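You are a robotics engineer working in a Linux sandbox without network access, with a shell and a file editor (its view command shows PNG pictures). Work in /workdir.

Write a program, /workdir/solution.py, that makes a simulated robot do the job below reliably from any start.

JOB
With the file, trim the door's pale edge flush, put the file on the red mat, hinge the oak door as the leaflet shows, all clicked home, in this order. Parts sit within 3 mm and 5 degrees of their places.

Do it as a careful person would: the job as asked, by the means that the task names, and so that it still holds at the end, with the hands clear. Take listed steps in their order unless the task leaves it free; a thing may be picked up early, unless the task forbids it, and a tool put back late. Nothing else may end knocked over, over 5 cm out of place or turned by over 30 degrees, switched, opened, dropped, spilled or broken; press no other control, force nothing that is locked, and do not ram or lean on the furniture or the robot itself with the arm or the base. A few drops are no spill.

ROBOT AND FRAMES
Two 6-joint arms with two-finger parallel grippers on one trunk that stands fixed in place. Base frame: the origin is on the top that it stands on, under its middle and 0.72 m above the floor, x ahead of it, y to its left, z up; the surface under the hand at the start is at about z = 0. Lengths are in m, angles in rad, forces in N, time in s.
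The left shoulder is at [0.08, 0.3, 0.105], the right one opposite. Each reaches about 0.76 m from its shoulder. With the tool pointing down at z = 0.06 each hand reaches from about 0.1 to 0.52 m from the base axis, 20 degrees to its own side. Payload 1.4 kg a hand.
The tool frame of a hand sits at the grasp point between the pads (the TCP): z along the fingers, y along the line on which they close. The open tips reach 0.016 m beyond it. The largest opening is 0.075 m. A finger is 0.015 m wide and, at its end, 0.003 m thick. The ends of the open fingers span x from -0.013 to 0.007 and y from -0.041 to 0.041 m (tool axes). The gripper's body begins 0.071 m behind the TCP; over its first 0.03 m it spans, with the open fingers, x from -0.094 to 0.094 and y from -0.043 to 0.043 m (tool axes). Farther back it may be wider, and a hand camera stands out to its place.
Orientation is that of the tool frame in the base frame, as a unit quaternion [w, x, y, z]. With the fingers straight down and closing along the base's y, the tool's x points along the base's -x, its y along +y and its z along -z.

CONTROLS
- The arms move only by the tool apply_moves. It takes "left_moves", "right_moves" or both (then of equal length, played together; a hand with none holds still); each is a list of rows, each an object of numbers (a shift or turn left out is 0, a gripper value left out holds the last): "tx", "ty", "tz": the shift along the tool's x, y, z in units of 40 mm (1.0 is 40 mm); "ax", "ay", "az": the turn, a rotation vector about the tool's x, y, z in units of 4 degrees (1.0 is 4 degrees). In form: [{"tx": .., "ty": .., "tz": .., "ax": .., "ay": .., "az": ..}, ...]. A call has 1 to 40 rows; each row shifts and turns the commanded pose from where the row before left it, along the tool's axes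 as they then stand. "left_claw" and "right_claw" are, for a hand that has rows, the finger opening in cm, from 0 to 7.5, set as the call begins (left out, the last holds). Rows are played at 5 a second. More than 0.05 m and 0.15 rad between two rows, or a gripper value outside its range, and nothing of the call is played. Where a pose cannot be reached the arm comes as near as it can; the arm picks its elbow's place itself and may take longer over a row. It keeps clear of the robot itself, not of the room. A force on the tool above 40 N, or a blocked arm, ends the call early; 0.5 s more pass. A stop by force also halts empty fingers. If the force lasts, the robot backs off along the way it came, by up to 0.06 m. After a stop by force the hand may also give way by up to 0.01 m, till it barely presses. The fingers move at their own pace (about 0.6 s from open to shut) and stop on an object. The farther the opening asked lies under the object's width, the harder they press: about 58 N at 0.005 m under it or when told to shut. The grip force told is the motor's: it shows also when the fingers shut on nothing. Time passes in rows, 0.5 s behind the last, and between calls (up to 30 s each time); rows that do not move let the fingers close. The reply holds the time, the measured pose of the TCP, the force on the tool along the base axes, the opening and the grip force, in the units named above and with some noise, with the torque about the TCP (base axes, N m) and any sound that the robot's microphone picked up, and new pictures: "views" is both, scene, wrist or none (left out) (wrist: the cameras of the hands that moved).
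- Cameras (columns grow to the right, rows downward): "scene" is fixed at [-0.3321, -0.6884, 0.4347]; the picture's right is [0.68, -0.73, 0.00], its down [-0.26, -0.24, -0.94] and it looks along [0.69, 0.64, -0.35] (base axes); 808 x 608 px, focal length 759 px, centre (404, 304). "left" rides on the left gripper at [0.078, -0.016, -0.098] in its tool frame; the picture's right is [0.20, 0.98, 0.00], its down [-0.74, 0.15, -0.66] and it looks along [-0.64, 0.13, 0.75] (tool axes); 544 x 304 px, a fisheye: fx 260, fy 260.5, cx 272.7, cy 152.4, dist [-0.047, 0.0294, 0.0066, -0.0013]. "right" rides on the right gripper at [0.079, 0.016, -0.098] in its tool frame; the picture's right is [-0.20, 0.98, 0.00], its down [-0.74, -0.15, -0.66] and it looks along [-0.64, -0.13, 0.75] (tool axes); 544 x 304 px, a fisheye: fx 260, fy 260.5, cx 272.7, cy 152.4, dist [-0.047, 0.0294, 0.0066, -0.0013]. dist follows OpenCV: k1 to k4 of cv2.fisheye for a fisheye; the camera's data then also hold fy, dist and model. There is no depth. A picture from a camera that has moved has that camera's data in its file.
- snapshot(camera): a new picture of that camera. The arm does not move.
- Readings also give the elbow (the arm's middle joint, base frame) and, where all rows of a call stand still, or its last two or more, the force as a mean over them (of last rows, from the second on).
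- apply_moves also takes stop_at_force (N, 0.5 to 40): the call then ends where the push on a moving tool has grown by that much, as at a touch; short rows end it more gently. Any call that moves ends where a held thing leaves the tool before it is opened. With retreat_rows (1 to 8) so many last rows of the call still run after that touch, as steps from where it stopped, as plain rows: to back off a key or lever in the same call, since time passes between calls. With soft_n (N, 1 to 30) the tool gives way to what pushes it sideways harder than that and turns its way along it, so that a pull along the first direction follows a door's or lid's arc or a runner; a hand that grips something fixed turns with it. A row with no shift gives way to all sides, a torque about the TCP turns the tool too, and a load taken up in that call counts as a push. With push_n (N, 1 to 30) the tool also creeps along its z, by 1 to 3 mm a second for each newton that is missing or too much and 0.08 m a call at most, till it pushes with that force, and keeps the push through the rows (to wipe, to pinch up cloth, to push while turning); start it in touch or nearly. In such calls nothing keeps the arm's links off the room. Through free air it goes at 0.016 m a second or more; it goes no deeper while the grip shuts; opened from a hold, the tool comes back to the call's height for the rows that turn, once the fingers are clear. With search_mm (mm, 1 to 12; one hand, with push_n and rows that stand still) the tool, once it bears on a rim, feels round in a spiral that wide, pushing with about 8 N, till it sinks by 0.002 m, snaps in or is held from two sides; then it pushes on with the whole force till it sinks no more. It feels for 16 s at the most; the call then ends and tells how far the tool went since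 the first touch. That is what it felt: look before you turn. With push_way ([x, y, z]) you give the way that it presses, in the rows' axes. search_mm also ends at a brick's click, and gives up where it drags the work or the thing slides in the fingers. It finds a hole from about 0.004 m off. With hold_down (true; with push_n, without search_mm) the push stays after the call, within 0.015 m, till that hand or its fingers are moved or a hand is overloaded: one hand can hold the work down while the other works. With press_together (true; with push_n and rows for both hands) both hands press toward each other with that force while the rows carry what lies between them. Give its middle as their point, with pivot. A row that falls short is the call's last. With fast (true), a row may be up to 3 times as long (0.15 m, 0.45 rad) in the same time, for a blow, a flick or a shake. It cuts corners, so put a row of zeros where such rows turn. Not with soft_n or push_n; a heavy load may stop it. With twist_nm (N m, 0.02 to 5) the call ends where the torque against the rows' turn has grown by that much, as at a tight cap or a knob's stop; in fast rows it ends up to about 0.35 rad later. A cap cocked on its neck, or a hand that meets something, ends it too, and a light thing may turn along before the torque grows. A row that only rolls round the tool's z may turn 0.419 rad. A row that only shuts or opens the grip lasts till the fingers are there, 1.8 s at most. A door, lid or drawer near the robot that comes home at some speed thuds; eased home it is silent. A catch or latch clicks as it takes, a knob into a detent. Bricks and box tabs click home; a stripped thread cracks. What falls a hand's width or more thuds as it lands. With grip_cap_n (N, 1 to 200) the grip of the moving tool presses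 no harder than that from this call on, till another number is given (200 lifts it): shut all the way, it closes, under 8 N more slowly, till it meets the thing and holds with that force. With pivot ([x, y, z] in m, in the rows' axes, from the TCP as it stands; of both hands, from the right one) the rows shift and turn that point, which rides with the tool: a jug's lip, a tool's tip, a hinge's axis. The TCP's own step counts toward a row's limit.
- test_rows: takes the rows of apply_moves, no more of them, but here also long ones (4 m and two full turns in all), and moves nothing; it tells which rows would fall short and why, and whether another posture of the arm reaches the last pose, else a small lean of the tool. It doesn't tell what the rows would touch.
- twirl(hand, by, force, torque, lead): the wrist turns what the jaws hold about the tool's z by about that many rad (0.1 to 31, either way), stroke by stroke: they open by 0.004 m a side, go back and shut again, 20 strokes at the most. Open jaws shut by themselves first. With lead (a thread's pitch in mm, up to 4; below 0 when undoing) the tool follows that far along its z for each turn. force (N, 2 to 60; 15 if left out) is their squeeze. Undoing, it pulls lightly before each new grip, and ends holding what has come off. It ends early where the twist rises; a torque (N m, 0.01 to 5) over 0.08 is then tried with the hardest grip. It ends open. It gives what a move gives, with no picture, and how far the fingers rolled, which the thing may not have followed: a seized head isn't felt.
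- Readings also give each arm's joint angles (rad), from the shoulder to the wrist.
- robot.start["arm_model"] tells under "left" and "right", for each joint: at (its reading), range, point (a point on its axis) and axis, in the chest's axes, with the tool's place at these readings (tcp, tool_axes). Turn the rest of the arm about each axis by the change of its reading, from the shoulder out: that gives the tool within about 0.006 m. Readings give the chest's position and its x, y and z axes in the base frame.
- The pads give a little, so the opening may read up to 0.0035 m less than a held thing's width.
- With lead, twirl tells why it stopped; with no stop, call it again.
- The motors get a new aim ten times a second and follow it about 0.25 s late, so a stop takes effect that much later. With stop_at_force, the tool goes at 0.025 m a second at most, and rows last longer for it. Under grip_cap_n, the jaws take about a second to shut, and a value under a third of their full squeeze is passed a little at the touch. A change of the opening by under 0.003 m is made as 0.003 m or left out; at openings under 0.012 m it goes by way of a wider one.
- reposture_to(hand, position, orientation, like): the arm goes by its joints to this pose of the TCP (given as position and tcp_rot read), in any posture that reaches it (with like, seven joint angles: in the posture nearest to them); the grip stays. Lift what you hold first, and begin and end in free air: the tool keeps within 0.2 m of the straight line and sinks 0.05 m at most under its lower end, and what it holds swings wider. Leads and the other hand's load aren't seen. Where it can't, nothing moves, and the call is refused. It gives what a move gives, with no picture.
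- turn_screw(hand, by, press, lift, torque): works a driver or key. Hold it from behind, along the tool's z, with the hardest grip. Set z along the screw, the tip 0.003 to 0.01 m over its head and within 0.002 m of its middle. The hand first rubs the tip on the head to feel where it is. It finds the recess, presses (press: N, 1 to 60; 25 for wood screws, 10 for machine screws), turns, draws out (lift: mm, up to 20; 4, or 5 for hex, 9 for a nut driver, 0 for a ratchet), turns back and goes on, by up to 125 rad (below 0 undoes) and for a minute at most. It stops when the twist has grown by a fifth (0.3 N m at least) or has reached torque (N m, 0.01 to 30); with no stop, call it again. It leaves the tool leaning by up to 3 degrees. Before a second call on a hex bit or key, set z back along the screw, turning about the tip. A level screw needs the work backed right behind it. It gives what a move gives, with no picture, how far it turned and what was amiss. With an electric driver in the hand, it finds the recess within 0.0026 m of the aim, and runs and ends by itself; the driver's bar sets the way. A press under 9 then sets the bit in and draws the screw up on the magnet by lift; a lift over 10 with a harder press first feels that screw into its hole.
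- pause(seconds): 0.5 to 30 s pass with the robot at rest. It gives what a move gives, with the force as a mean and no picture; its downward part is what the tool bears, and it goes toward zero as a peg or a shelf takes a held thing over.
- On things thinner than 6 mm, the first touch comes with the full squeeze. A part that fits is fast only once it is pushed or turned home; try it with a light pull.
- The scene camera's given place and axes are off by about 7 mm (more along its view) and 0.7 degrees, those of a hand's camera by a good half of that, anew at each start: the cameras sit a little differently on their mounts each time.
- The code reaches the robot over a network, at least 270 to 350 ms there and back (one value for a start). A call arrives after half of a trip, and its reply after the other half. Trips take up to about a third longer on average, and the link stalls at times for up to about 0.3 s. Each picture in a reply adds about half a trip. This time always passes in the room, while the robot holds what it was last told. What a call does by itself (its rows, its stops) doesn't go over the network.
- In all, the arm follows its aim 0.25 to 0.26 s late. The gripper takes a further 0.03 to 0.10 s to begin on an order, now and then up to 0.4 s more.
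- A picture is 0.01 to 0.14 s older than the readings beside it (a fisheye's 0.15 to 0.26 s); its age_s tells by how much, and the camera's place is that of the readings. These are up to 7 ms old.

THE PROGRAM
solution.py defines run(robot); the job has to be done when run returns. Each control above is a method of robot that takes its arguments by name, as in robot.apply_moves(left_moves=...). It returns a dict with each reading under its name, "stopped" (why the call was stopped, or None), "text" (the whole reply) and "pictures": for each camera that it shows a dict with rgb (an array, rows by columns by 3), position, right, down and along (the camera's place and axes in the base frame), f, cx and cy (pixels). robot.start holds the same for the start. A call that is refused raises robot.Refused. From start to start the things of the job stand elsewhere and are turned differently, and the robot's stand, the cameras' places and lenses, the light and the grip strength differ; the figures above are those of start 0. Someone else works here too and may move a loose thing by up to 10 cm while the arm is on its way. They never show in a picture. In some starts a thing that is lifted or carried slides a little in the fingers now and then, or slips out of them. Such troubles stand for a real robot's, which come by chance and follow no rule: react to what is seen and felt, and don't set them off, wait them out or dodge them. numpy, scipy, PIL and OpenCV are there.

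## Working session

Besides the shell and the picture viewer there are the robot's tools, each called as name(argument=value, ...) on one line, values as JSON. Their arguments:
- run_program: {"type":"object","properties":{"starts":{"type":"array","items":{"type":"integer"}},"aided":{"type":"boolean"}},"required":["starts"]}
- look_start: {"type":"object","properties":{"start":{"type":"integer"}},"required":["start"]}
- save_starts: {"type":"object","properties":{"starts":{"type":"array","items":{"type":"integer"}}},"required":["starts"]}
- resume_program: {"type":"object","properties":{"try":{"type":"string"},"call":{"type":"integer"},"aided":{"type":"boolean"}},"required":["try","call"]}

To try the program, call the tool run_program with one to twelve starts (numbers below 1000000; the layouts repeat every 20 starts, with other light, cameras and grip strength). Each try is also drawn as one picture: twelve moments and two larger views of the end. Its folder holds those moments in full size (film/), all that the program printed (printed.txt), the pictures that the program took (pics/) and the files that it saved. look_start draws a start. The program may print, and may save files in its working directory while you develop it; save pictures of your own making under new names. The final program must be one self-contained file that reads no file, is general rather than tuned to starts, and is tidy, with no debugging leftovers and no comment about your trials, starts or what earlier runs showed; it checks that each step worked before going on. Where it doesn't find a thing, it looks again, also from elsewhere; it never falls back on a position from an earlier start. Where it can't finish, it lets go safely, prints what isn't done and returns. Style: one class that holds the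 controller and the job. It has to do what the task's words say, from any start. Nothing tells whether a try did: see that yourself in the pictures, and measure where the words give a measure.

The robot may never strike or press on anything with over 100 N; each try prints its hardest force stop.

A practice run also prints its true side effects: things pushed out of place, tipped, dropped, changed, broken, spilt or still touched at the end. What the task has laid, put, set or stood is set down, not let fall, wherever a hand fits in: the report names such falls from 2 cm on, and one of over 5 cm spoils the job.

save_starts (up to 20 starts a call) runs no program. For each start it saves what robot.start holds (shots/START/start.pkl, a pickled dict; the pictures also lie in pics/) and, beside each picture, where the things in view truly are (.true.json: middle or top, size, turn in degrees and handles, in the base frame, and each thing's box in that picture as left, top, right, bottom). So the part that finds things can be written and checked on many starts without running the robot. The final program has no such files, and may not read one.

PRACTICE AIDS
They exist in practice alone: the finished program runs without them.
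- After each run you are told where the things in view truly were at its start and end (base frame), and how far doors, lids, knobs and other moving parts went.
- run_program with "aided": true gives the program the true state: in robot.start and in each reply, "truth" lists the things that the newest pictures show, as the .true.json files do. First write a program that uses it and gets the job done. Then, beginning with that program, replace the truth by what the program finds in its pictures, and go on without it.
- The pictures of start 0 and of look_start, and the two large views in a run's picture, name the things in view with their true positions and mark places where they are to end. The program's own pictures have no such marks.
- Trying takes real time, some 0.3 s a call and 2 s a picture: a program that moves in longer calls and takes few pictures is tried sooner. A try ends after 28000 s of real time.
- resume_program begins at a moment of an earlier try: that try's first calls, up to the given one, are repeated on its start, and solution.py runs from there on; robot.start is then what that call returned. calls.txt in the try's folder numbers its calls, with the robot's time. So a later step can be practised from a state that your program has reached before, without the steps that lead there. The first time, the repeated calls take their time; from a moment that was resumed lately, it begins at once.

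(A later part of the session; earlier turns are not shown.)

run_program(starts=[41,42,44,70,71,74,77,80,85,88,93,99], aided=true)

```text
start 41: the program ran to its end; ended at 1461 s after 408 calls; force stops 0; side effects: none; picture: runs/034_start41/film.png
truly, at the start (base frame, m): file middle [0.319, -0.325, 0.028], turned 30.0 degrees; small oak door middle [0.269, -0.02, 0.041], turned -90.0 degrees; red mat top [0.319, -0.325, 0.021], turned -90.0 degrees; cup hinge middle [0.225, 0.215, 0.023], turned -90.0 degrees; cup hinge middle [0.225, 0.315, 0.023], turned -90.0 degrees; expanding pin middle [0.133, 0.229, 0.011], turned -127.0 degrees; expanding pin middle [0.319, 0.235, 0.017], turned -90.0 degrees; arm cover middle [0.394, 0.215, 0.019], turned -90.0 degrees; expanding pin middle [0.319, 0.28, 0.017], turned -90.0 degrees; expanding pin middle [0.319, 0.325, 0.017], turned -90.0 degrees; arm cover middle [0.394, 0.265, 0.019], turned -90.0 degrees; hinge leaflet middle [0.594, -0.245, 0.133], turned -90.0 degrees; press leaflet middle [0.594, 0.205, 0.133], turned -90.0 degrees; door job board middle [0.319, -0.02, 0.021], turned -90.0 degrees; rough pine batten middle [0.81, -0.382, 0.014], turned 90.0 degrees; white spirit bottle middle [0.76, -0.04, 0.122], turned 70.0 degrees
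truly, at the end (base frame, m): file middle [0.319, -0.324, 0.028], turned 30.0 degrees; small oak door middle [0.27, -0.019, 0.041], turned -90.0 degrees; red mat top [0.319, -0.325, 0.021], turned -90.0 degrees; cup hinge middle [0.373, -0.104, 0.055], turned -90.0 degrees; cup hinge middle [0.373, 0.066, 0.056], turned -90.0 degrees; expanding pin middle [0.338, 0.09, 0.053], turned 87.0 degrees; expanding pin middle [0.338, -0.128, 0.052], turned -140.0 degrees; arm cover middle [0.387, 0.066, 0.073], turned -89.0 degrees; expanding pin middle [0.338, -0.08, 0.052], turned -149.0 degrees; expanding pin middle [0.338, 0.042, 0.052], turned -150.0 degrees; arm cover middle [0.387, -0.104, 0.073], turned -90.0 degrees; door job board middle [0.319, -0.02, 0.021], turned -90.0 degrees; press leaflet middle [0.594, 0.205, 0.133], turned -90.0 degrees; hinge leaflet middle [0.594, -0.245, 0.133], turned -90.0 degrees; white spirit bottle middle [0.76, -0.04, 0.122], turned 70.0 degrees; lid middle [0.76, -0.04, 0.236], turned 70.0 degrees
RESULT None
 end call 408 real 1703 wait 1450 cpu 141

start 42: the program ran to its end; ended at 588 s after 175 calls; force stops 0; side effects: none; picture: runs/034_start42/film.png
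truly, at the start (base frame, m): file middle [0.369, -0.225, 0.028], turned 30.0 degrees; small oak door middle [0.319, 0.08, 0.041], turned -90.0 degrees; red mat top [0.369, -0.225, 0.021], turned -90.0 degrees; cup hinge middle [0.275, 0.315, 0.023], turned -90.0 degrees; cup hinge middle [0.275, 0.415, 0.023], turned -90.0 degrees; expanding pin middle [0.369, 0.523, 0.011], turned -108.0 degrees; expanding pin middle [0.369, 0.335, 0.017], turned -90.0 degrees; arm cover middle [0.444, 0.315, 0.019], turned -90.0 degrees; expanding pin middle [0.183, 0.47, 0.011], turned 4.0 degrees; expanding pin middle [0.369, 0.425, 0.017], turned -90.0 degrees; arm cover middle [0.444, 0.365, 0.019], turned -90.0 degrees; press leaflet middle [0.644, 0.305, 0.133], turned -90.0 degrees; door job board middle [0.369, 0.08, 0.021], turned -90.0 degrees; hinge leaflet middle [0.644, -0.145, 0.133], turned -90.0 degrees
truly, at the end (base frame, m): file middle [0.369, -0.225, 0.028], turned 30.0 degrees; small oak door middle [0.318, 0.08, 0.041], turned -90.0 degrees; red mat top [0.369, -0.225, 0.021], turned -90.0 degrees; cup hinge middle [0.421, 0.165, 0.055], turned -90.0 degrees; cup hinge middle [0.421, -0.005, 0.055], turned -90.0 degrees; expanding pin middle [0.386, -0.029, 0.053], turned 96.0 degrees; expanding pin middle [0.386, 0.141, 0.052], turned -162.0 degrees; arm cover middle [0.436, 0.165, 0.073], turned -90.0 degrees; expanding pin middle [0.386, 0.189, 0.052], turned -34.0 degrees; expanding pin middle [0.386, 0.019, 0.052], turned -155.0 degrees; arm cover middle [0.436, -0.005, 0.072], turned -90.0 degrees; door job board middle [0.369, 0.08, 0.021], turned -90.0 degrees; press leaflet middle [0.644, 0.305, 0.133], turned -90.0 degrees; hinge leaflet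 middle [0.644, -0.145, 0.133], turned -90.0 degrees; white spirit bottle middle [0.81, 0.06, 0.122], turned 70.0 degrees; lid middle [0.81, 0.06, 0.236], turned 70.0 degrees
RESULT None
 end call 175 real 862 wait 697 cpu 58

start 44: the program ran to its end; ended at 1335 s after 361 calls; force stops 0; side effects: none; picture: runs/034_start44/film.png
truly, at the start (base frame, m): file middle [0.369, -0.275, 0.028], turned 30.0 degrees; small oak door middle [0.319, 0.03, 0.041], turned -90.0 degrees; red mat top [0.369, -0.275, 0.021], turned -90.0 degrees; cup hinge middle [0.275, 0.265, 0.023], turned -90.0 degrees; cup hinge middle [0.275, 0.365, 0.023], turned -90.0 degrees; expanding pin middle [0.369, 0.24, 0.017], turned -90.0 degrees; expanding pin middle [0.259, 0.508, 0.006], turned 177.0 degrees; arm cover middle [0.444, 0.265, 0.019], turned -90.0 degrees; expanding pin middle [0.181, 0.47, 0.011], turned -90.0 degrees; expanding pin middle [0.136, 0.253, 0.006], turned 108.0 degrees; arm cover middle [0.444, 0.315, 0.019], turned -90.0 degrees; press leaflet middle [0.644, 0.255, 0.133], turned -90.0 degrees; hinge leaflet middle [0.644, -0.195, 0.133], turned -90.0 degrees; door job board middle [0.369, 0.03, 0.021], turned -90.0 degrees
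truly, at the end (base frame, m): file middle [0.369, -0.275, 0.028], turned 30.0 degrees; small oak door middle [0.318, 0.031, 0.041], turned -90.0 degrees; red mat top [0.369, -0.275, 0.021], turned -90.0 degrees; cup hinge middle [0.421, -0.054, 0.055], turned -90.0 degrees; cup hinge middle [0.421, 0.116, 0.055], turned -90.0 degrees; expanding pin middle [0.386, -0.078, 0.052], turned -133.0 degrees; expanding pin middle [0.386, 0.092, 0.052], turned -90.0 degrees; arm cover middle [0.436, 0.116, 0.073], turned -90.0 degrees; expanding pin middle [0.386, -0.03, 0.053], turned 126.0 degrees; expanding pin middle [0.386, 0.14, 0.052], turned 71.0 degrees; arm cover middle [0.436, -0.054, 0.073], turned -90.0 degrees; door job board middle [0.369, 0.03, 0.021], turned -90.0 degrees; press leaflet middle [0.644, 0.255, 0.133], turned -90.0 degrees; hinge leaflet middle [0.644, -0.195, 0.133], turned -90.0 degrees; white spirit bottle middle [0.81, 0.01, 0.122], turned 70.0 degrees; lid middle [0.81, 0.01, 0.236], turned 70.0 degrees
RESULT None
 end call 361 real 1592 wait 1337 cpu 130

start 70: the program ran to its end; ended at 894 s after 260 calls; force stops 0; side effects: none; picture: runs/034_start70/film.png
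truly, at the start (base frame, m): file middle [0.369, -0.175, 0.028], turned 30.0 degrees; small oak door middle [0.319, 0.13, 0.041], turned -90.0 degrees; red mat top [0.369, -0.175, 0.021], turned -90.0 degrees; cup hinge middle [0.275, 0.365, 0.023], turned -90.0 degrees; cup hinge middle [0.325, 0.555, 0.02], turned -159.0 degrees; expanding pin middle [0.184, 0.066, 0.011], turned 33.0 degrees; expanding pin middle [0.369, 0.385, 0.017], turned -90.0 degrees; arm cover middle [0.18, 0.38, 0.011], turned -89.0 degrees; expanding pin middle [0.178, 0.348, 0.006], turned 83.0 degrees; expanding pin middle [0.257, 0.476, 0.017], turned 138.0 degrees; arm cover middle [0.178, 0.441, 0.011], turned 84.0 degrees; hinge leaflet middle [0.644, -0.095, 0.133], turned -90.0 degrees; door job board middle [0.369, 0.13, 0.021], turned -90.0 degrees
truly, at the end (base frame, m): file middle [0.369, -0.175, 0.028], turned 30.0 degrees; small oak door middle [0.319, 0.131, 0.041], turned -90.0 degrees; red mat top [0.369, -0.175, 0.021], turned -90.0 degrees; cup hinge middle [0.422, 0.046, 0.055], turned -90.0 degrees; cup hinge middle [0.422, 0.216, 0.055], turned -90.0 degrees; expanding pin middle [0.387, 0.192, 0.052], turned -18.0 degrees; expanding pin middle [0.387, 0.07, 0.052], turned -127.0 degrees; arm cover middle [0.436, 0.216, 0.073], turned 90.0 degrees; expanding pin middle [0.387, 0.24, 0.052], turned -97.0 degrees; expanding pin middle [0.387, 0.022, 0.052], turned 37.0 degrees; arm cover middle [0.436, 0.046, 0.073], turned 90.0 degrees; door job board middle [0.369, 0.13, 0.021], turned -90.0 degrees; press leaflet middle [0.644, 0.355, 0.133], turned -90.0 degrees; hinge leaflet middle [0.644, -0.095, 0.133], turned -90.0 degrees; white spirit bottle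 middle [0.81, 0.11, 0.122], turned 70.0 degrees; lid middle [0.81, 0.11, 0.236], turned 70.0 degrees
RESULT None
 end call 260 real 1168 wait 940 cpu 94

start 71: the program ran to its end; ended at 823 s after 247 calls; force stops 0; side effects: none; picture: runs/034_start71/film.png
truly, at the start (base frame, m): file middle [0.369, -0.375, 0.028], turned 30.0 degrees; small oak door middle [0.319, -0.07, 0.041], turned -90.0 degrees; red mat top [0.369, -0.375, 0.021], turned -90.0 degrees; cup hinge middle [0.275, 0.165, 0.023], turned -90.0 degrees; cup hinge middle [0.275, 0.265, 0.023], turned -90.0 degrees; expanding pin middle [0.139, 0.227, 0.006], turned -86.0 degrees; expanding pin middle [0.369, 0.185, 0.017], turned -90.0 degrees; arm cover middle [0.444, 0.165, 0.019], turned -90.0 degrees; expanding pin middle [0.369, 0.23, 0.017], turned -90.0 degrees; expanding pin middle [0.369, 0.275, 0.017], turned -90.0 degrees; arm cover middle [0.444, 0.215, 0.019], turned -90.0 degrees; hinge leaflet middle [0.644, -0.295, 0.133], turned -90.0 degrees; door job board middle [0.369, -0.07, 0.021], turned -90.0 degrees; press leaflet middle [0.644, 0.155, 0.133], turned -90.0 degrees
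truly, at the end (base frame, m): file middle [0.369, -0.375, 0.028], turned 30.0 degrees; small oak door middle [0.319, -0.07, 0.041], turned -90.0 degrees; red mat top [0.369, -0.375, 0.021], turned -90.0 degrees; cup hinge middle [0.422, -0.155, 0.055], turned -90.0 degrees; cup hinge middle [0.422, 0.015, 0.056], turned -90.0 degrees; expanding pin middle [0.387, 0.039, 0.053], turned 162.0 degrees; expanding pin middle [0.386, -0.179, 0.053], turned -120.0 degrees; arm cover middle [0.436, 0.015, 0.073], turned -91.0 degrees; expanding pin middle [0.387, -0.009, 0.052], turned -140.0 degrees; expanding pin middle [0.387, -0.131, 0.052], turned -153.0 degrees; arm cover middle [0.436, -0.155, 0.073], turned 90.0 degrees; door job board middle [0.369, -0.07, 0.021], turned -90.0 degrees; press leaflet middle [0.644, 0.155, 0.133], turned -90.0 degrees; hinge leaflet middle [0.644, -0.295, 0.133], turned -90.0 degrees; white spirit bottle middle [0.81, -0.09, 0.122], turned 70.0 degrees; lid middle [0.81, -0.09, 0.236], turned 70.0 degrees
RESULT None
 end call 247 real 1054 wait 840 cpu 84

start 74: the program ran to its end; ended at 2268 s after 555 calls; force stops 0; side effects: none; picture: runs/034_start74/film.png
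truly, at the start (base frame, m): file middle [0.369, -0.375, 0.028], turned 30.0 degrees; small oak door middle [0.319, -0.07, 0.041], turned -90.0 degrees; red mat top [0.369, -0.375, 0.021], turned -90.0 degrees; cup hinge middle [0.275, 0.165, 0.023], turned -90.0 degrees; cup hinge middle [0.275, 0.265, 0.023], turned -90.0 degrees; expanding pin middle [0.369, 0.14, 0.017], turned -90.0 degrees; expanding pin middle [0.16, 0.112, 0.011], turned 82.0 degrees; arm cover middle [0.176, 0.185, 0.009], turned 6.0 degrees; expanding pin middle [0.408, 0.371, 0.006], turned -171.0 degrees; expanding pin middle [0.274, 0.369, 0.011], turned 45.0 degrees; arm cover middle [0.444, 0.215, 0.019], turned -90.0 degrees; hinge leaflet middle [0.644, -0.295, 0.133], turned -90.0 degrees; door job board middle [0.369, -0.07, 0.021], turned -90.0 degrees; press leaflet middle [0.644, 0.155, 0.133], turned -90.0 degrees
truly, at the end (base frame, m): file middle [0.369, -0.375, 0.028], turned 30.0 degrees; small oak door middle [0.319, -0.07, 0.041], turned -90.0 degrees; red mat top [0.369, -0.375, 0.021], turned -90.0 degrees; cup hinge middle [0.422, -0.155, 0.055], turned -90.0 degrees; cup hinge middle [0.422, 0.015, 0.056], turned -90.0 degrees; expanding pin middle [0.387, -0.179, 0.053], turned -132.0 degrees; expanding pin middle [0.387, 0.039, 0.052], turned -97.0 degrees; arm cover middle [0.122, 0.262, 0.009], turned -4.0 degrees; expanding pin middle [0.387, -0.009, 0.052], turned 75.0 degrees; expanding pin middle [0.387, -0.131, 0.052], turned 14.0 degrees; arm cover middle [0.437, -0.155, 0.072], turned 89.0 degrees; door job board middle [0.369, -0.07, 0.021], turned -90.0 degrees; hinge leaflet middle [0.644, -0.295, 0.133], turned -90.0 degrees
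CAPPED
 end call 555 real 2402 wait 1990 cpu 270

start 77: the program ran to its end; ended at 2476 s after 484 calls; force stops 0; side effects: none; picture: runs/034_start77/film.png
truly, at the start (base frame, m): file middle [0.369, -0.375, 0.028], turned 30.0 degrees; small oak door middle [0.319, -0.07, 0.041], turned -90.0 degrees; red mat top [0.369, -0.375, 0.021], turned -90.0 degrees; cup hinge middle [0.275, 0.165, 0.023], turned -90.0 degrees; cup hinge middle [0.275, 0.265, 0.023], turned -90.0 degrees; expanding pin middle [0.145, 0.139, 0.006], turned 106.0 degrees; expanding pin middle [0.369, 0.185, 0.017], turned -90.0 degrees; arm cover middle [0.183, 0.238, 0.006], turned 0.0 degrees; expanding pin middle [0.369, 0.23, 0.017], turned -90.0 degrees; expanding pin middle [0.369, 0.275, 0.017], turned -90.0 degrees; arm cover middle [0.317, 0.376, 0.006], turned 106.0 degrees; hinge leaflet middle [0.644, -0.295, 0.133], turned -90.0 degrees; door job board middle [0.369, -0.07, 0.021], turned -90.0 degrees; press leaflet middle [0.644, 0.155, 0.133], turned -90.0 degrees
truly, at the end (base frame, m): file middle [0.369, -0.375, 0.028], turned 30.0 degrees; small oak door middle [0.318, -0.07, 0.041], turned -90.0 degrees; red mat top [0.369, -0.375, 0.021], turned -90.0 degrees; cup hinge middle [0.421, -0.155, 0.055], turned -90.0 degrees; cup hinge middle [0.421, 0.015, 0.056], turned -90.0 degrees; expanding pin middle [0.386, 0.039, 0.052], turned -35.0 degrees; expanding pin middle [0.386, -0.179, 0.052], turned -138.0 degrees; arm cover middle [0.182, 0.238, 0.006], turned 0.0 degrees; expanding pin middle [0.386, -0.009, 0.052], turned -141.0 degrees; expanding pin middle [0.386, -0.131, 0.052], turned -150.0 degrees; arm cover middle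 [0.435, -0.155, 0.073], turned 90.0 degrees; press leaflet middle [0.644, 0.155, 0.133], turned -90.0 degrees; door job board middle [0.369, -0.07, 0.021], turned -90.0 degrees; hinge leaflet middle [0.644, -0.295, 0.133], turned -90.0 degrees
CAPPED
 end call 484 real 2401 wait 1878 cpu 386

start 80: the program ran to its end; ended at 936 s after 279 calls; force stops 0; side effects: none; picture: runs/034_start80/film.png
truly, at the start (base frame, m): file middle [0.319, -0.325, 0.028], turned 30.0 degrees; small oak door middle [0.269, -0.02, 0.041], turned -90.0 degrees; red mat top [0.319, -0.325, 0.021], turned -90.0 degrees; cup hinge middle [0.225, 0.215, 0.023], turned -90.0 degrees; cup hinge middle [0.225, 0.315, 0.023], turned -90.0 degrees; expanding pin middle [0.319, 0.19, 0.017], turned -90.0 degrees; expanding pin middle [0.319, 0.235, 0.017], turned -90.0 degrees; arm cover middle [0.394, 0.215, 0.019], turned -90.0 degrees; expanding pin middle [0.293, 0.443, 0.011], turned -4.0 degrees; expanding pin middle [0.233, 0.477, 0.006], turned 176.0 degrees; arm cover middle [0.394, 0.265, 0.019], turned -90.0 degrees; hinge leaflet middle [0.594, -0.245, 0.133], turned -90.0 degrees; press leaflet middle [0.594, 0.205, 0.133], turned -90.0 degrees; door job board middle [0.319, -0.02, 0.021], turned -90.0 degrees; rough pine batten middle [0.81, -0.382, 0.014], turned 90.0 degrees; white spirit bottle middle [0.76, -0.04, 0.122], turned 70.0 degrees
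truly, at the end (base frame, m): file middle [0.319, -0.325, 0.028], turned 30.0 degrees; small oak door middle [0.269, -0.02, 0.041], turned -90.0 degrees; red mat top [0.319, -0.325, 0.021], turned -90.0 degrees; cup hinge middle [0.371, -0.105, 0.055], turned -90.0 degrees; cup hinge middle [0.372, 0.065, 0.055], turned -90.0 degrees; expanding pin middle [0.336, -0.129, 0.052], turned -129.0 degrees; expanding pin middle [0.337, -0.081, 0.052], turned -128.0 degrees; arm cover middle [0.387, 0.064, 0.073], turned -91.0 degrees; expanding pin middle [0.337, 0.088, 0.053], turned -40.0 degrees; expanding pin middle [0.337, 0.04, 0.052], turned 4.0 degrees; arm cover middle [0.386, -0.105, 0.073], turned -90.0 degrees; door job board middle [0.319, -0.02, 0.021], turned -90.0 degrees; press leaflet middle [0.594, 0.205, 0.133], turned -90.0 degrees; hinge leaflet middle [0.594, -0.245, 0.133], turned -90.0 degrees; white spirit bottle middle [0.76, -0.04, 0.122], turned 70.0 degrees; lid middle [0.76, -0.04, 0.236], turned 70.0 degrees
RESULT None
 end call 279 real 1127 wait 937 cpu 90

start 85: the program ran to its end; ended at 774 s after 238 calls; force stops 0; side effects: none; picture: runs/034_start85/film.png
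truly, at the start (base frame, m): file middle [0.369, -0.225, 0.028], turned 30.0 degrees; small oak door middle [0.319, 0.08, 0.041], turned -90.0 degrees; red mat top [0.369, -0.225, 0.021], turned -90.0 degrees; cup hinge middle [0.275, 0.315, 0.023], turned -90.0 degrees; cup hinge middle [0.192, 0.442, 0.02], turned -135.0 degrees; expanding pin middle [0.369, 0.29, 0.017], turned -90.0 degrees; arm cover middle [0.444, 0.315, 0.019], turned -90.0 degrees; expanding pin middle [0.369, 0.38, 0.017], turned -90.0 degrees; expanding pin middle [0.29, 0.523, 0.011], turned 70.0 degrees; arm cover middle [0.444, 0.365, 0.019], turned -90.0 degrees; press leaflet middle [0.644, 0.305, 0.133], turned -90.0 degrees; door job board middle [0.369, 0.08, 0.021], turned -90.0 degrees; hinge leaflet middle [0.644, -0.145, 0.133], turned -90.0 degrees
truly, at the end (base frame, m): file middle [0.369, -0.225, 0.028], turned 30.0 degrees; small oak door middle [0.318, 0.08, 0.041], turned -90.0 degrees; red mat top [0.369, -0.225, 0.021], turned -90.0 degrees; cup hinge middle [0.421, -0.004, 0.055], turned -90.0 degrees; cup hinge middle [0.421, 0.165, 0.055], turned -90.0 degrees; expanding pin middle [0.386, 0.019, 0.052], turned -135.0 degrees; expanding pin middle [0.386, 0.189, 0.052], turned -141.0 degrees; arm cover middle [0.436, 0.165, 0.073], turned -90.0 degrees; expanding pin middle [0.386, 0.141, 0.052], turned -172.0 degrees; expanding pin middle [0.386, -0.029, 0.052], turned -86.0 degrees; arm cover middle [0.436, -0.004, 0.073], turned -90.0 degrees; door job board middle [0.369, 0.08, 0.021], turned -90.0 degrees; press leaflet middle [0.644, 0.305, 0.133], turned -90.0 degrees; hinge leaflet middle [0.644, -0.145, 0.133], turned -90.0 degrees; white spirit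 bottle middle [0.81, 0.06, 0.122], turned 70.0 degrees; lid middle [0.81, 0.06, 0.236], turned 70.0 degrees
RESULT None
 end call 238 real 1110 wait 912 cpu 76

start 88: the program ran to its end; ended at 894 s after 275 calls; force stops 0; side effects: none; picture: runs/034_start88/film.png
truly, at the start (base frame, m): file middle [0.369, -0.375, 0.028], turned 30.0 degrees; small oak door middle [0.319, -0.07, 0.041], turned -90.0 degrees; red mat top [0.369, -0.375, 0.021], turned -90.0 degrees; cup hinge middle [0.275, 0.165, 0.023], turned -90.0 degrees; cup hinge middle [0.275, 0.265, 0.023], turned -90.0 degrees; expanding pin middle [0.369, 0.14, 0.017], turned -90.0 degrees; expanding pin middle [0.143, 0.086, 0.006], turned -105.0 degrees; arm cover middle [0.444, 0.165, 0.019], turned -90.0 degrees; expanding pin middle [0.303, 0.37, 0.011], turned 162.0 degrees; expanding pin middle [0.369, 0.275, 0.017], turned -90.0 degrees; arm cover middle [0.444, 0.215, 0.019], turned -90.0 degrees; hinge leaflet middle [0.644, -0.295, 0.133], turned -90.0 degrees; door job board middle [0.369, -0.07, 0.021], turned -90.0 degrees; press leaflet middle [0.644, 0.155, 0.133], turned -90.0 degrees
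truly, at the end (base frame, m): file middle [0.369, -0.375, 0.028], turned 30.0 degrees; small oak door middle [0.319, -0.07, 0.041], turned -90.0 degrees; red mat top [0.369, -0.375, 0.021], turned -90.0 degrees; cup hinge middle [0.422, -0.155, 0.055], turned -90.0 degrees; cup hinge middle [0.422, 0.015, 0.055], turned -90.0 degrees; expanding pin middle [0.387, -0.179, 0.052], turned -131.0 degrees; expanding pin middle [0.387, 0.039, 0.052], turned -125.0 degrees; arm cover middle [0.436, 0.015, 0.073], turned -90.0 degrees; expanding pin middle [0.387, -0.009, 0.053], turned -83.0 degrees; expanding pin middle [0.387, -0.131, 0.052], turned -135.0 degrees; arm cover middle [0.436, -0.155, 0.073], turned 90.0 degrees; door job board middle [0.369, -0.07, 0.021], turned -90.0 degrees; press leaflet middle [0.644, 0.155, 0.133], turned -90.0 degrees; hinge leaflet middle [0.644, -0.295, 0.133], turned -90.0 degrees; white spirit bottle middle [0.81, -0.09, 0.122], turned 70.0 degrees
RESULT None
 end call 275 real 1246 wait 1047 cpu 75

start 93: the program ran to its end; ended at 929 s after 263 calls; force stops 0; side effects: none; picture: runs/034_start93/film.png
truly, at the start (base frame, m): file middle [0.369, -0.325, 0.028], turned 30.0 degrees; small oak door middle [0.319, -0.02, 0.041], turned -90.0 degrees; red mat top [0.369, -0.325, 0.021], turned -90.0 degrees; cup hinge middle [0.275, 0.215, 0.023], turned -90.0 degrees; cup hinge middle [0.275, 0.315, 0.023], turned -90.0 degrees; expanding pin middle [0.191, 0.204, 0.017], turned 166.0 degrees; expanding pin middle [0.369, 0.235, 0.017], turned -90.0 degrees; arm cover middle [0.444, 0.215, 0.019], turned -90.0 degrees; expanding pin middle [0.371, 0.468, 0.006], turned -8.0 degrees;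 expanding pin middle [0.309, 0.42, 0.011], turned 6.0 degrees; arm cover middle [0.444, 0.265, 0.019], turned -90.0 degrees; hinge leaflet middle [0.644, -0.245, 0.133], turned -90.0 degrees; press leaflet middle [0.644, 0.205, 0.133], turned -90.0 degrees; door job board middle [0.369, -0.02, 0.021], turned -90.0 degrees
truly, at the end (base frame, m): file middle [0.369, -0.325, 0.028], turned 30.0 degrees; small oak door middle [0.318, -0.02, 0.041], turned -90.0 degrees; red mat top [0.369, -0.325, 0.021], turned -90.0 degrees; cup hinge middle [0.421, -0.105, 0.055], turned -90.0 degrees; cup hinge middle [0.422, 0.066, 0.055], turned -89.0 degrees; expanding pin middle [0.387, 0.089, 0.053], turned 50.0 degrees; expanding pin middle [0.386, -0.129, 0.052], turned -135.0 degrees; arm cover middle [0.436, -0.105, 0.073], turned -90.0 degrees; expanding pin middle [0.386, 0.041, 0.053], turned 113.0 degrees; expanding pin middle [0.386, -0.081, 0.052], turned -27.0 degrees; arm cover middle [0.436, 0.066, 0.073], turned -90.0 degrees; door job board middle [0.369, -0.02, 0.021], turned -90.0 degrees; press leaflet middle [0.644, 0.205, 0.133], turned -90.0 degrees; hinge leaflet middle [0.644, -0.245, 0.133], turned -90.0 degrees; white spirit bottle middle [0.81, -0.04, 0.122], turned 70.0 degrees; lid middle [0.81, -0.04, 0.236], turned 70.0 degrees
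RESULT None
 end call 263 real 1164 wait 933 cpu 97

start 99: the program ran to its end; ended at 1469 s after 452 calls; force stops 0; side effects: none; picture: runs/034_start99/film.png
truly, at the start (base frame, m): file middle [0.369, -0.375, 0.028], turned 30.0 degrees; small oak door middle [0.319, -0.07, 0.041], turned -90.0 degrees; red mat top [0.369, -0.375, 0.021], turned -90.0 degrees; cup hinge middle [0.275, 0.165, 0.023], turned -90.0 degrees; cup hinge middle [0.275, 0.265, 0.023], turned -90.0 degrees; expanding pin middle [0.369, 0.14, 0.017], turned -90.0 degrees; expanding pin middle [0.291, 0.369, 0.011], turned -46.0 degrees; arm cover middle [0.172, 0.123, 0.006], turned 159.0 degrees; expanding pin middle [0.183, 0.277, 0.011], turned 21.0 degrees; expanding pin middle [0.322, 0.422, 0.006], turned -169.0 degrees; arm cover middle [0.444, 0.215, 0.019], turned -90.0 degrees; hinge leaflet middle [0.644, -0.295, 0.133], turned -90.0 degrees; door job board middle [0.369, -0.07, 0.021], turned -90.0 degrees; press leaflet middle [0.644, 0.155, 0.133], turned -90.0 degrees
truly, at the end (base frame, m): file middle [0.369, -0.375, 0.028], turned 30.0 degrees; small oak door middle [0.319, -0.07, 0.041], turned -90.0 degrees; red mat top [0.369, -0.375, 0.021], turned -90.0 degrees; cup hinge middle [0.422, -0.154, 0.055], turned -90.0 degrees; cup hinge middle [0.422, 0.016, 0.055], turned -90.0 degrees; expanding pin middle [0.387, -0.178, 0.052], turned -127.0 degrees; expanding pin middle [0.387, -0.13, 0.053], turned -78.0 degrees; arm cover middle [0.436, 0.016, 0.073], turned 90.0 degrees; expanding pin middle [0.387, 0.04, 0.052], turned 103.0 degrees; expanding pin middle [0.387, -0.008, 0.053], turned -69.0 degrees; arm cover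 middle [0.437, -0.154, 0.073], turned 90.0 degrees; door job board middle [0.369, -0.07, 0.021], turned -90.0 degrees; press leaflet middle [0.644, 0.155, 0.133], turned -90.0 degrees; hinge leaflet middle [0.644, -0.295, 0.133], turned -90.0 degrees; white spirit bottle middle [0.81, -0.09, 0.122], turned 70.0 degrees
RESULT None
 end call 452 real 1686 wait 1424 cpu 142
```

```bash
cd /workdir/runs; grep -v "rub\|look v" 034_start77/trace.txt | cut -c1-160 | sed -n '/PLAN cover/,$p' | head -70
```

```text
170 PLAN cover [-186, 308, 6] t41 h90 c inf left g16/0.0 y90 p0 s41 -> [-125, 285, 25] t180 h135 y-45 p-0 s0 stage
172 v62 examine cover [-187, 307, 6] t41 h90 share 0.38 err [0.6, -0.6, 0.5] t41 y0.0
172 PLAN cover [-187, 307, 6] t41 h90 c inf left g16/0.0 y90 p0 s41 -> [-125, 285, 25] t180 h135 y-45 p-0 s0 stage
174 v64 examine cover [-187, 308, 6] t41 h91 share 0.37 err [0.6, -0.3, 0.5] t41 y0.0
174 PLAN cover [-187, 308, 6] t41 h91 c inf left g16/0.0 y91 p0 s41 -> [-125, 285, 25] t180 h135 y-45 p-0 s0 stage
185 v72 examine cover [-159, -109, 30] t90 h90 share 0.06 err [29.0, -417.3, 24.1] t41 y0.0
187 v74 examine cover [21, -135, 60] t15 h-2 share -0.01 err [208.5, -442.7, 54.1] t41 y0.0
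189 v76 examine cover [-186, -26, 10] t154 h-91 share 0.09 err [1.2, -334.5, 3.6] t41 y0.0
191 v78 examine cover [-160, 107, 35] t0 h-91 share 0.08 err [26.9, -201.3, 29.2] t41 y0.0
193 v80 examine cover [-158, -42, 42] t90 h90 share 0.09 err [29.5, -349.6, 35.8] t41 y0.0
208 v93 examine cover [61, -84, 43] t41 h-180 share 0.05 err [247.5, -391.9, 37.3] t41 y0.0
210 v95 examine cover [39, -128, 56] t180 h-90 share 0.07 err [225.8, -436.1, 49.8] t41 y0.0
213 v97 examine cover [72, 222, 27] t150 h77 share -0.03 err [124.4, -224.4, 20.7] t41 y106.0
215 v99 examine cover [-113, 228, 18] t83 h-117 share 0.04 err [73.9, -79.8, 12.3] t41 y0.0
225 v107 examine cover [-125, 234, 22] t27 h155 share 0.02 err [62.5, -74.4, 16.2] t41 y0.0
242 v120 examine cover [-187, 308, 5] t41 h89 share 0.43 err [0.8, -0.5, -0.2] t41 y0.0
242 PLAN cover [-51, 446, 5] t41 h15 c 7.4 left g37/2.0 y105 p-3 s0 -> [-90, 0, 56] t0 h-75 y-165 p-44 s0 stage
243 v121 hover cover [-52, 446, 5] t41 h-164 share 0.35 err [0.4, -0.6, -0.2] t41 y106.0 moved [-0.3, -0.5, 0.0, -0.0, 0.0, 0.8]
248  shut miss [2.7, 2.2, 1.4, 0.7, -0.8, -0.2] w 0.0369
258 v124 examine cover [-94, -2, 56] t0 h-75 share 0.43 err [1.1, -0.1, -0.6] t0 y-165.0
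258 PLAN cover [-94, -2, 56] t0 h-75 c 0.6 right g16/0.0 y105 p8 s0 -> [67, -85, 72] t0 h0 y-0 p8 s0 final
260 v125 hover cover [-94, -2, 56] t0 h105 share 0.45 err [1.3, 0.4, -0.6] t0 y-165.0 moved [0.1, 0.5, 0.0, 0.0, 0.0, 0.2]
265  shut miss [-0.7, -0.6, -0.8, -0.1, 0.1, -0.1] w 0.016
270    back [-1.04  0.35 -0.67]
271 v127   shake drift [0.0, -0.0, -0.8] seen [0.4, -0.1, -0.6, -0.2, 0.0, -0.2] agree 0.95 err [1.1, -0.1, -2.0] t0 y90.0
272    push 15 [0.1, 0.5, -1.3] F [0.6, -0.4, 12.4]
273 !!  heard: snap
273    push 18 [0.6, 0.6, -2.6] F [-0.5, -0.4, 16.0]
277 PLAN cover [-187, 308, 5] t41 h89 c inf left g16/0.0 y89 p0 s41 -> [-125, 285, 25] t180 h135 y-45 p-0 s0 stage
280 v129 examine cover [-187, 308, 6] t41 h90 share 0.39 err [0.7, -0.3, 0.1] t41 y0.0
280 PLAN cover [-187, 308, 6] t41 h90 c inf left g16/0.0 y90 p-0 s41 -> [-125, 285, 25] t180 h135 y-45 p-0 s0 stage
282 v131 examine cover [-187, 308, 6] t41 h90 share 0.39 err [0.7, -0.4, -0.0] t41 y0.0
282 PLAN cover [-187, 308, 6] t41 h90 c inf left g16/0.0 y90 p-0 s41 -> [-125, 285, 25] t180 h135 y-45 p-0 s0 stage
293 v139 examine cover [37, -121, 57] t180 h-145 share -0.01 err [-29.1, -35.9, -16.8] t0 y90.0
295 v141 examine cover [-159, -106, 36] t41 h-90 share 0.05 err [-225.0, -21.4, -36.6] t0 y90.0
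297 v143 examine cover [-186, -25, 9] t62 h90 share 0.08 err [-251.2, 60.1, -63.5] t0 y90.0
299 v145 examine cover [-158, 104, 33] t41 h-90 share 0.10 err [28.5, -204.2, 27.5] t41 y0.0
302 v147 examine cover [-183, 389, 12] t90 h90 share 0.12 err [4.8, 80.6, 6.1] t41 y0.0
316 v160 examine cover [62, -51, 34] t153 h-104 share 0.00 err [-3.7, 33.5, -39.9] t0 y90.0
318 v162 examine cover [39, -128, 56] t180 h-90 share 0.06 err [-27.1, -43.4, -17.4] t0 y90.0
321 v164 examine cover [-125, 230, 25] t92 h138 share 0.05 err [62.7, -77.8, 18.6] t41 y0.0
323 v166 examine cover [77, 86, 60] t8 h4 share 0.14 err [10.9, 171.2, -12.1] t0 y90.0
333 v174 examine cover [-183, 237, 16] t41 h-89 share 0.13 err [3.6, -71.5, 10.0] t41 y0.0
335 v176 examine cover [-111, 236, 18] t90 h-103 share 0.03 err [75.4, -72.4, 12.4] t41 y0.0
352 v189 examine cover [-187, 308, 5] t41 h-90 share 0.41 err [0.8, -0.3, -0.2] t41 y0.0
352 PLAN cover [-187, 308, 5] t41 h-90 c inf left g16/0.0 y-90 p-0 s-41 -> [-125, 285, 25] t180 h135 y-45 p-0 s0 stage
354 v191 examine cover [-187, 308, 6] t41 h-89 share 0.39 err [0.7, -0.3, 0.1] t41 y0.0
354 PLAN cover [-187, 308, 6] t41 h-89 c inf left g16/0.0 y-89 p0 s-41 -> [-125, 285, 25] t180 h135 y-45 p-0 s0 stage
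356 v193 examine cover [-187, 308, 5] t41 h-90 share 0.44 err [0.8, -0.2, -0.1] t41 y0.0
356 PLAN cover [-187, 308, 5] t41 h-90 c inf left g16/0.0 y-90 p-0 s-41 -> [-125, 285, 25] t180 h135 y-45 p-0 s0 stage
367 v201 examine cover [15, -137, 53] t150 h89 share -0.00 err [-51.1, -52.2, -21.0] t0 y90.0
369 v203 examine cover [-152, -18, 52] t90 h-88 share 0.06 err [-218.6, 67.0, -21.1] t0 y90.0
371 v205 examine cover [-160, 106, 35] t0 h-91 share 0.13 err [26.9, -202.4, 30.0] t41 y0.0
374 v207 examine cover [-183, 394, 11] t90 h90 share 0.10 err [5.0, 86.0, 5.5] t41 y0.0
388 v220 examine cover [42, -257, 28] t59 h28 share 0.09 err [-23.7, -172.2, -44.5] t0 y90.0
390 !! stopped in row 13 (left hand): the arm was blocked (forearm on something outside); the commanded pose is now the measured one
391 !! stopped in row 12 (left hand): the arm was blocked (forearm on something outside); the commanded pose is now the measured one
391 v220 examine cover False share 0.00 no truth
393 v222 examine cover [78, 83, 63] t77 h-173 share 0.16 err [11.7, 168.2, -10.0] t0 y90.0
396 v224 examine cover [39, -128, 56] t180 h-90 share 0.07 err [-27.3, -43.0, -17.3] t0 y90.0
399 v226 examine cover [75, 218, 24] t180 h-88 share -0.03 err [262.0, -90.2, 17.7] t41 y0.0
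401 v228 examine cover [-123, 232, 24] t92 h150 share 0.03 err [64.0, -76.0, 18.0] t41 y0.0
426 v247 examine cover [-187, 308, 6] t41 h90 share 0.42 err [0.9, -0.4, -0.0] t41 y0.0
426 PLAN cover [-187, 308, 6] t41 h90 c inf left g16/0.0 y90 p0 s41 -> [-125, 285, 25] t180 h135 y-45 p-0 s0 stage
428 v249 examine cover [-187, 307, 6] t41 h-90 share 0.37 err [0.7, -0.6, 0.1] t41 y0.0
428 PLAN cover [-187, 307, 6] t41 h-90 c inf left g16/0.0 y-90 p-0 s-41 -> [-125, 285, 25] t180 h135 y-45 p-0 s0 stage
430 v251 examine cover [-187, 308, 6] t41 h-90 share 0.45 err [0.7, -0.2, 0.2] t41 y0.0
430 PLAN cover [-187, 308, 6] t41 h-90 c inf left g16/0.0 y-90 p-0 s-41 -> [-125, 285, 25] t180 h135 y-45 p-0 s0 stage
441 v259 examine cover [34, -123, 57] t180 h39 share -0.01 err [-31.9, -38.4, -16.2] t0 y90.0
443 v261 examine cover [-158, -110, 30] t90 h90 share 0.07 err [-223.8, -24.6, -43.3] t0 y90.0
```

```bash
cd /workdir/runs; grep  "PLAN\|!!" 034_start74/trace.txt | cut -c1-150 
```

```text
42 PLAN hinge [-119, 235, 18] t0 h-0 c 1.2 right g15/0.0 y-0 p24 s0 -> [28, -85, 50] t0 h0 y-0 p24 s0 final
96 PLAN hinge [28, -86, 49] t0 h-0 c 0.4 right g15/0.0 y-0 p8 s0 -> [28, -85, 50] t0 h0 y-0 p8 s0 final
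117 PLAN hinge [-119, 334, 18] t0 h-0 c 0.6 left g15/0.0 y-0 p12 s-0 -> [28, 85, 50] t0 h0 y-0 p12 s0 final
133 PLAN pin [0, 210, 17] t0 h-153 c 1.2 right g13/0.4 y57 p20 s0 -> [18, -109, 53] t0 h15 y15 p20 s0 final
148 !!  heard: snap
152 PLAN pin [-94, 439, 11] t0 h-14 c 2.7 left g13/0.4 y91 p-36 s-0 -> [18, -61, 53] t0 h60 y60 p-36 s0 final
172 PLAN pin [18, -61, 58] t0 h60 c 0.4 right g13/0.0 y60 p8 s0 -> [18, -61, 53] t0 h60 y60 p8 s0 final
197 !!  heard: snap
199 PLAN pin [39, 442, 6] t90 h-77 c 5.9 left g13/0.0 y103 p-2 s0 -> [-45, 385, 24] t90 h45 y90 p-2 s-0 stage
214 PLAN pin [-47, 388, 25] t90 h91 c 3.1 left g13/0.4 y91 p-46 s0 -> [18, 61, 53] t0 h15 y15 p44 s0 final
231 PLAN pin [18, 61, 58] t0 h45 c 0.5 right g13/0.0 y45 p12 s0 -> [18, 61, 53] t0 h45 y45 p12 s0 final
241 !!  heard: snap
245 PLAN pin [-208, 181, 9] t180 h18 c 11.5 left g13/0.4 y-72 p-0 s0 -> [-125, 285, 27] t180 h150 y-30 p0 s-0 stage
259 PLAN pin [-122, 284, 28] t180 h42 c 8.6 left g13/0.4 y-138 p-44 s-0 -> [-90, -90, 57] t90 h-120 y-75 p46 s-0 stage
275 PLAN pin [-91, -91, 56] t90 h105 c 3.2 right g13/0.4 y-75 p-46 s-0 -> [18, 109, 53] t0 h-15 y-15 p44 s0 final
297 PLAN pin [18, 109, 59] t0 h-45 c 0.4 left g13/0.0 y-45 p12 s0 -> [18, 109, 53] t0 h-45 y-45 p12 s0 final
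306 !!  heard: snap
310 PLAN cover [75, 285, 18] t0 h0 c 2.9 left g16/0.0 y0 p8 s0 -> [-90, 90, 56] t0 h-90 y-90 p8 s0 stage
324 PLAN cover [-89, 91, 56] t0 h90 c 0.5 right g16/0.0 y90 p12 s0 -> [67, -85, 72] t0 h0 y-0 p12 s0 final
333 !! stopped in row 5 (right hand): the held thing left the tool; the commanded pose is now the measured one
341 PLAN cover [-76, 79, 55] t0 h-97 c 0.5 right g16/0.0 y83 p12 s-0 -> [67, -85, 72] t0 h0 y-0 p12 s0 final
385 PLAN cover [67, -85, 75] t0 h0 c 0.5 right g16/0.0 y-0 p12 s0 -> [67, -85, 72] t0 h0 y-0 p12 s0 final
393 !!  heard: snap
397 PLAN cover [-192, 254, 9] t90 h-93 c 8.5 left g37/2.0 y-3 p42 s0 -> [-45, 385, 24] t0 h-165 y105 p-48 s0 stage
408 PLAN cover [-246, 331, 10] t90 h-94 c inf left g16/0.0 y2 p-0 s90 -> [-125, 285, 25] t180 h135 y-45 p-0 s0 stage
410 PLAN cover [-246, 331, 8] t90 h-94 c inf left g16/0.0 y17 p-0 s90 -> [-125, 285, 25] t180 h135 y-45 p-0 s0 stage
412 PLAN cover [-246, 331, 8] t90 h-94 c inf left g16/0.0 y8 p-0 s90 -> [-125, 285, 25] t180 h135 y-45 p-0 s0 stage
```

```bash
cd /workdir/dev; grep -v "rub" ../runs/034_start74/trace.txt | sed -n '/^397 PLAN/,/^410/p' | cut -c1-170; awk '/^def make_grips|^def make_shapes/,/^def make_gripper/' src/30_shapes.py | head -150; sed -n 1,60p src/30_shapes.py | grep -n "^def"
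```

```text
397 PLAN cover [-192, 254, 9] t90 h-93 c 8.5 left g37/2.0 y-3 p42 s0 -> [-45, 385, 24] t0 h-165 y105 p-48 s0 stage
399 v129 hover cover [-192, 255, 9] t90 h87 share -0.13 err [54.5, -77.3, -0.4] t90 y-4.0 moved [-0.1, 0.6, 0.0, -0.0, 0.0, 0.2]
402 v131 examine cover [-183, 252, 10] t90 h90 share 0.19 err [65.0, -80.1, 1.4] t90 y-4.0
408 v136 examine cover [-246, 331, 10] t90 h-94 share 0.39 err [0.4, -1.1, 0.9] t90 y-4.0
408 PLAN cover [-246, 331, 10] t90 h-94 c inf left g16/0.0 y2 p-0 s90 -> [-125, 285, 25] t180 h135 y-45 p-0 s0 stage
410 v138 examine cover [-246, 331, 8] t90 h-94 share 0.39 err [0.5, -0.8, -0.8] t90 y-4.0
def make_grips(choices, turns):
    """Tool poses, with their widths and costs, on a part that looks the same in so many turns about z.

    A choice gives the line that the fingers close on, the width, the point between the pads, how far
    the tips reach beyond it and stand back from it, and a cost; the tool may be at any angle round that line.
    """
    frames = []
    for closing, _, middle, (depth, back), _ in choices:
        along = np.eye(3)[np.flatnonzero(closing == 0)[-1]]
        angles = np.arange(0.0, 360 / turns if abs(closing[2]) == 1 else 360, 4.0)
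        rotations = turn_about(closing, angles) @ np.c_[np.cross(closing, along), closing, along]
        frames.append(pose(middle, rotations) @ pose((0.3 * depth - 0.0015 + back, 0, depth - TIP[2])))
    widths, costs = (np.repeat([choice[i] for choice in choices], [len(some) for some in frames]) for i in (1, 4))
    return Record(frames=np.concatenate(frames), widths=widths, costs=costs)


def make_shape(name, solids, count, rests, turns, grips, focus=None):
    """A kind of thing, which looks the same in so many turns about z.

    The keys of rests are the angles about x in which it can lie, the values the cost of leaving it so on its way.
    Focus is the middle and radius of the piece that is sought in pictures, if that is not all of it.
    """
    corners, costs = np.vstack([solid.corners for solid in solids]), list(rests.values())
    rests, twins = turn_about(EX, np.array(list(rests), float)), turn_about(EZ, np.arange(turns) * 360.0 / turns)
    middle, radius = focus or ((corners.min(0) + corners.max(0)) / 2, length(np.ptp(corners, axis=0)) / 2)
    return Record(name=name, solids=solids, table=edge_table(solids, count, middle, radius), corners=corners,
                  outline=np.vstack([corners] + [solid.points[::6] for solid in solids]),
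                  middle=middle, radius=radius,
                  rests=rests, rest_costs=costs, ups=(rests[:, 2] @ twins).reshape(-1, 3), twins=pose(rotation=twins),
                  grips=make_grips(grips, turns))


def make_shapes():
    """Each part's origin lies on the face that it is seated with."""
    flange = [(0.018, 0.017), (-0.001, 0.032), (-0.0185, 0.032), (-0.0185, -0.032), (-0.001, -0.032), (0.018, -0.017)]
    hinge = [prism(circle(0.017), -0.011, 0), prism(flange, 0, 0.0026),
             prism(rectangle(-0.0128, 0.011, 0.0104), 0.0026, FLANGE_TOP, -1),
             prism(rectangle(-0.0036, 0.0085, 0.006), FLANGE_TOP, 0.0126),
             prism(rectangle(0.0085, 0.069, 0.0075), 0.008, ARM_TOP - 0.0002),
             prism(rectangle(SLOT_X - 0.0102, SLOT_X + 0.0105, 0.003), ARM_TOP - 0.0002, ARM_TOP),
             prism(circle(0.0035, 0.0635, 12), ARM_TOP - 0.0002, ARM_TOP)]
    hinge_grips = [(closing, 0.015, (x, 0, 0.016), (0.005, 0), cost)
                   for closing in (EY, -EY) for x, cost in ((0.017, 0), (0.024, 0.4), (0.034, 1.5))]
    pin = [prism(circle(0.0065), 0, 0.0095, 1), prism(circle(0.0022, count=12), -0.0117, 0, 1)]
    pin_grips = [(EY, 0.013, (0, 0, 0.0055), reach, cost)
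                 for reach, cost in (((0.0035, 0), 0), ((0.0016, 0), 0.4), ((0.0012, 0.002), 3.2))]
    pin_grips += [(closing, 0.022, (0, 0, -0.001), (0.004, 0), ROUGH) for closing in (EZ, -EZ)]
    pin_grips += [(turn_about(EX, askew) @ EY, 0.015, (0, 0, 0.005), (0.0016, 0), 3.5 + abs(askew) / 25)
                  for askew in (-50.0, -32.0, -16.0, 16.0, 32.0, 50.0)]
    cover = [prism(rectangle(-0.0182, 0.0182, 0.0079), 0, 0.0073, -1),
             prism(rectangle(-0.01, 0.01, 0.0025), -0.0061, 0, -1)]
    cover_grips = [(closing, width, (0, 0, z), (depth, 0), cost + more)
                   for closing, width, cost in ((EY, 0.016, 0), (EX, 0.037, ROUGH))
                   for z, depth, more in ((0.0042, 0.0024, 0), (0.0053, 0.0013, 0.5))]
    cover_grips += [(EX, 0.037, (0, y, 0.0045), (0.0015, 0.0035), 3.5) for y in (-0.004, 0, 0.004)]
    cover_grips += [(closing, 0.0135, (0, 0, 0.0006), (0.002, 0), 3.5) for closing in (EZ, -EZ)]
    along_x = np.array([EY, EZ, EX])
    blade = [(0.1885, 0.0118), (-0.06, 0.0118), (-0.0746, 0.005), (-0.0746, -0.005), (-0.06, -0.0118), (0.1885, -0.0118)]
    file = [prism(blade, -0.0027, 0.0027), prism(circle(0.0073, count=12), -0.086, -0.0746, 1, along_x),
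            prism(circle(0.0105, count=12), -0.14, -0.086, -1, along_x),
            prism(circle(0.011, count=12), -0.1885, -0.14, -1, along_x)]
    file_grips = [(closing, width, (x, 0, 0), (depth, 0), cost) for closing in (EY, -EY) for width, x, depth, cost in
                  ((0.025, FILE_GRIP, 0.0055, 0), (0.025, FILE_GRIP, 0.0012, 1), (0.025, -0.02, 0.0012, 1.2),
                   (0.022, -0.1, 0.006, 1.5))]
    return {"file": make_shape("file", file, 100, {0: 2}, 1, file_grips, (-0.078 * EX, 0.028)),
            "hinge": make_shape("hinge", hinge, 160, {0: 2}, 1, hinge_grips),
            "pin": make_shape("pin", pin, 50, {0: 2, 90: 2, 180: 2}, 24, pin_grips),
            "cover": make_shape("cover", cover, 64, {0: 2, 41: 5, 90: 2, 180: 2}, 2, cover_grips)}


def make_gripper():
5:def rectangle(x_from, x_to, half_width):
9:def circle(radius, x=0.0, count=20):
13:def prism(outline, low, high, shade=0, axes=np.eye(3)):
26:def front_of(solids, points, way):
38:def edge_table(solids, count, middle, radius):
```

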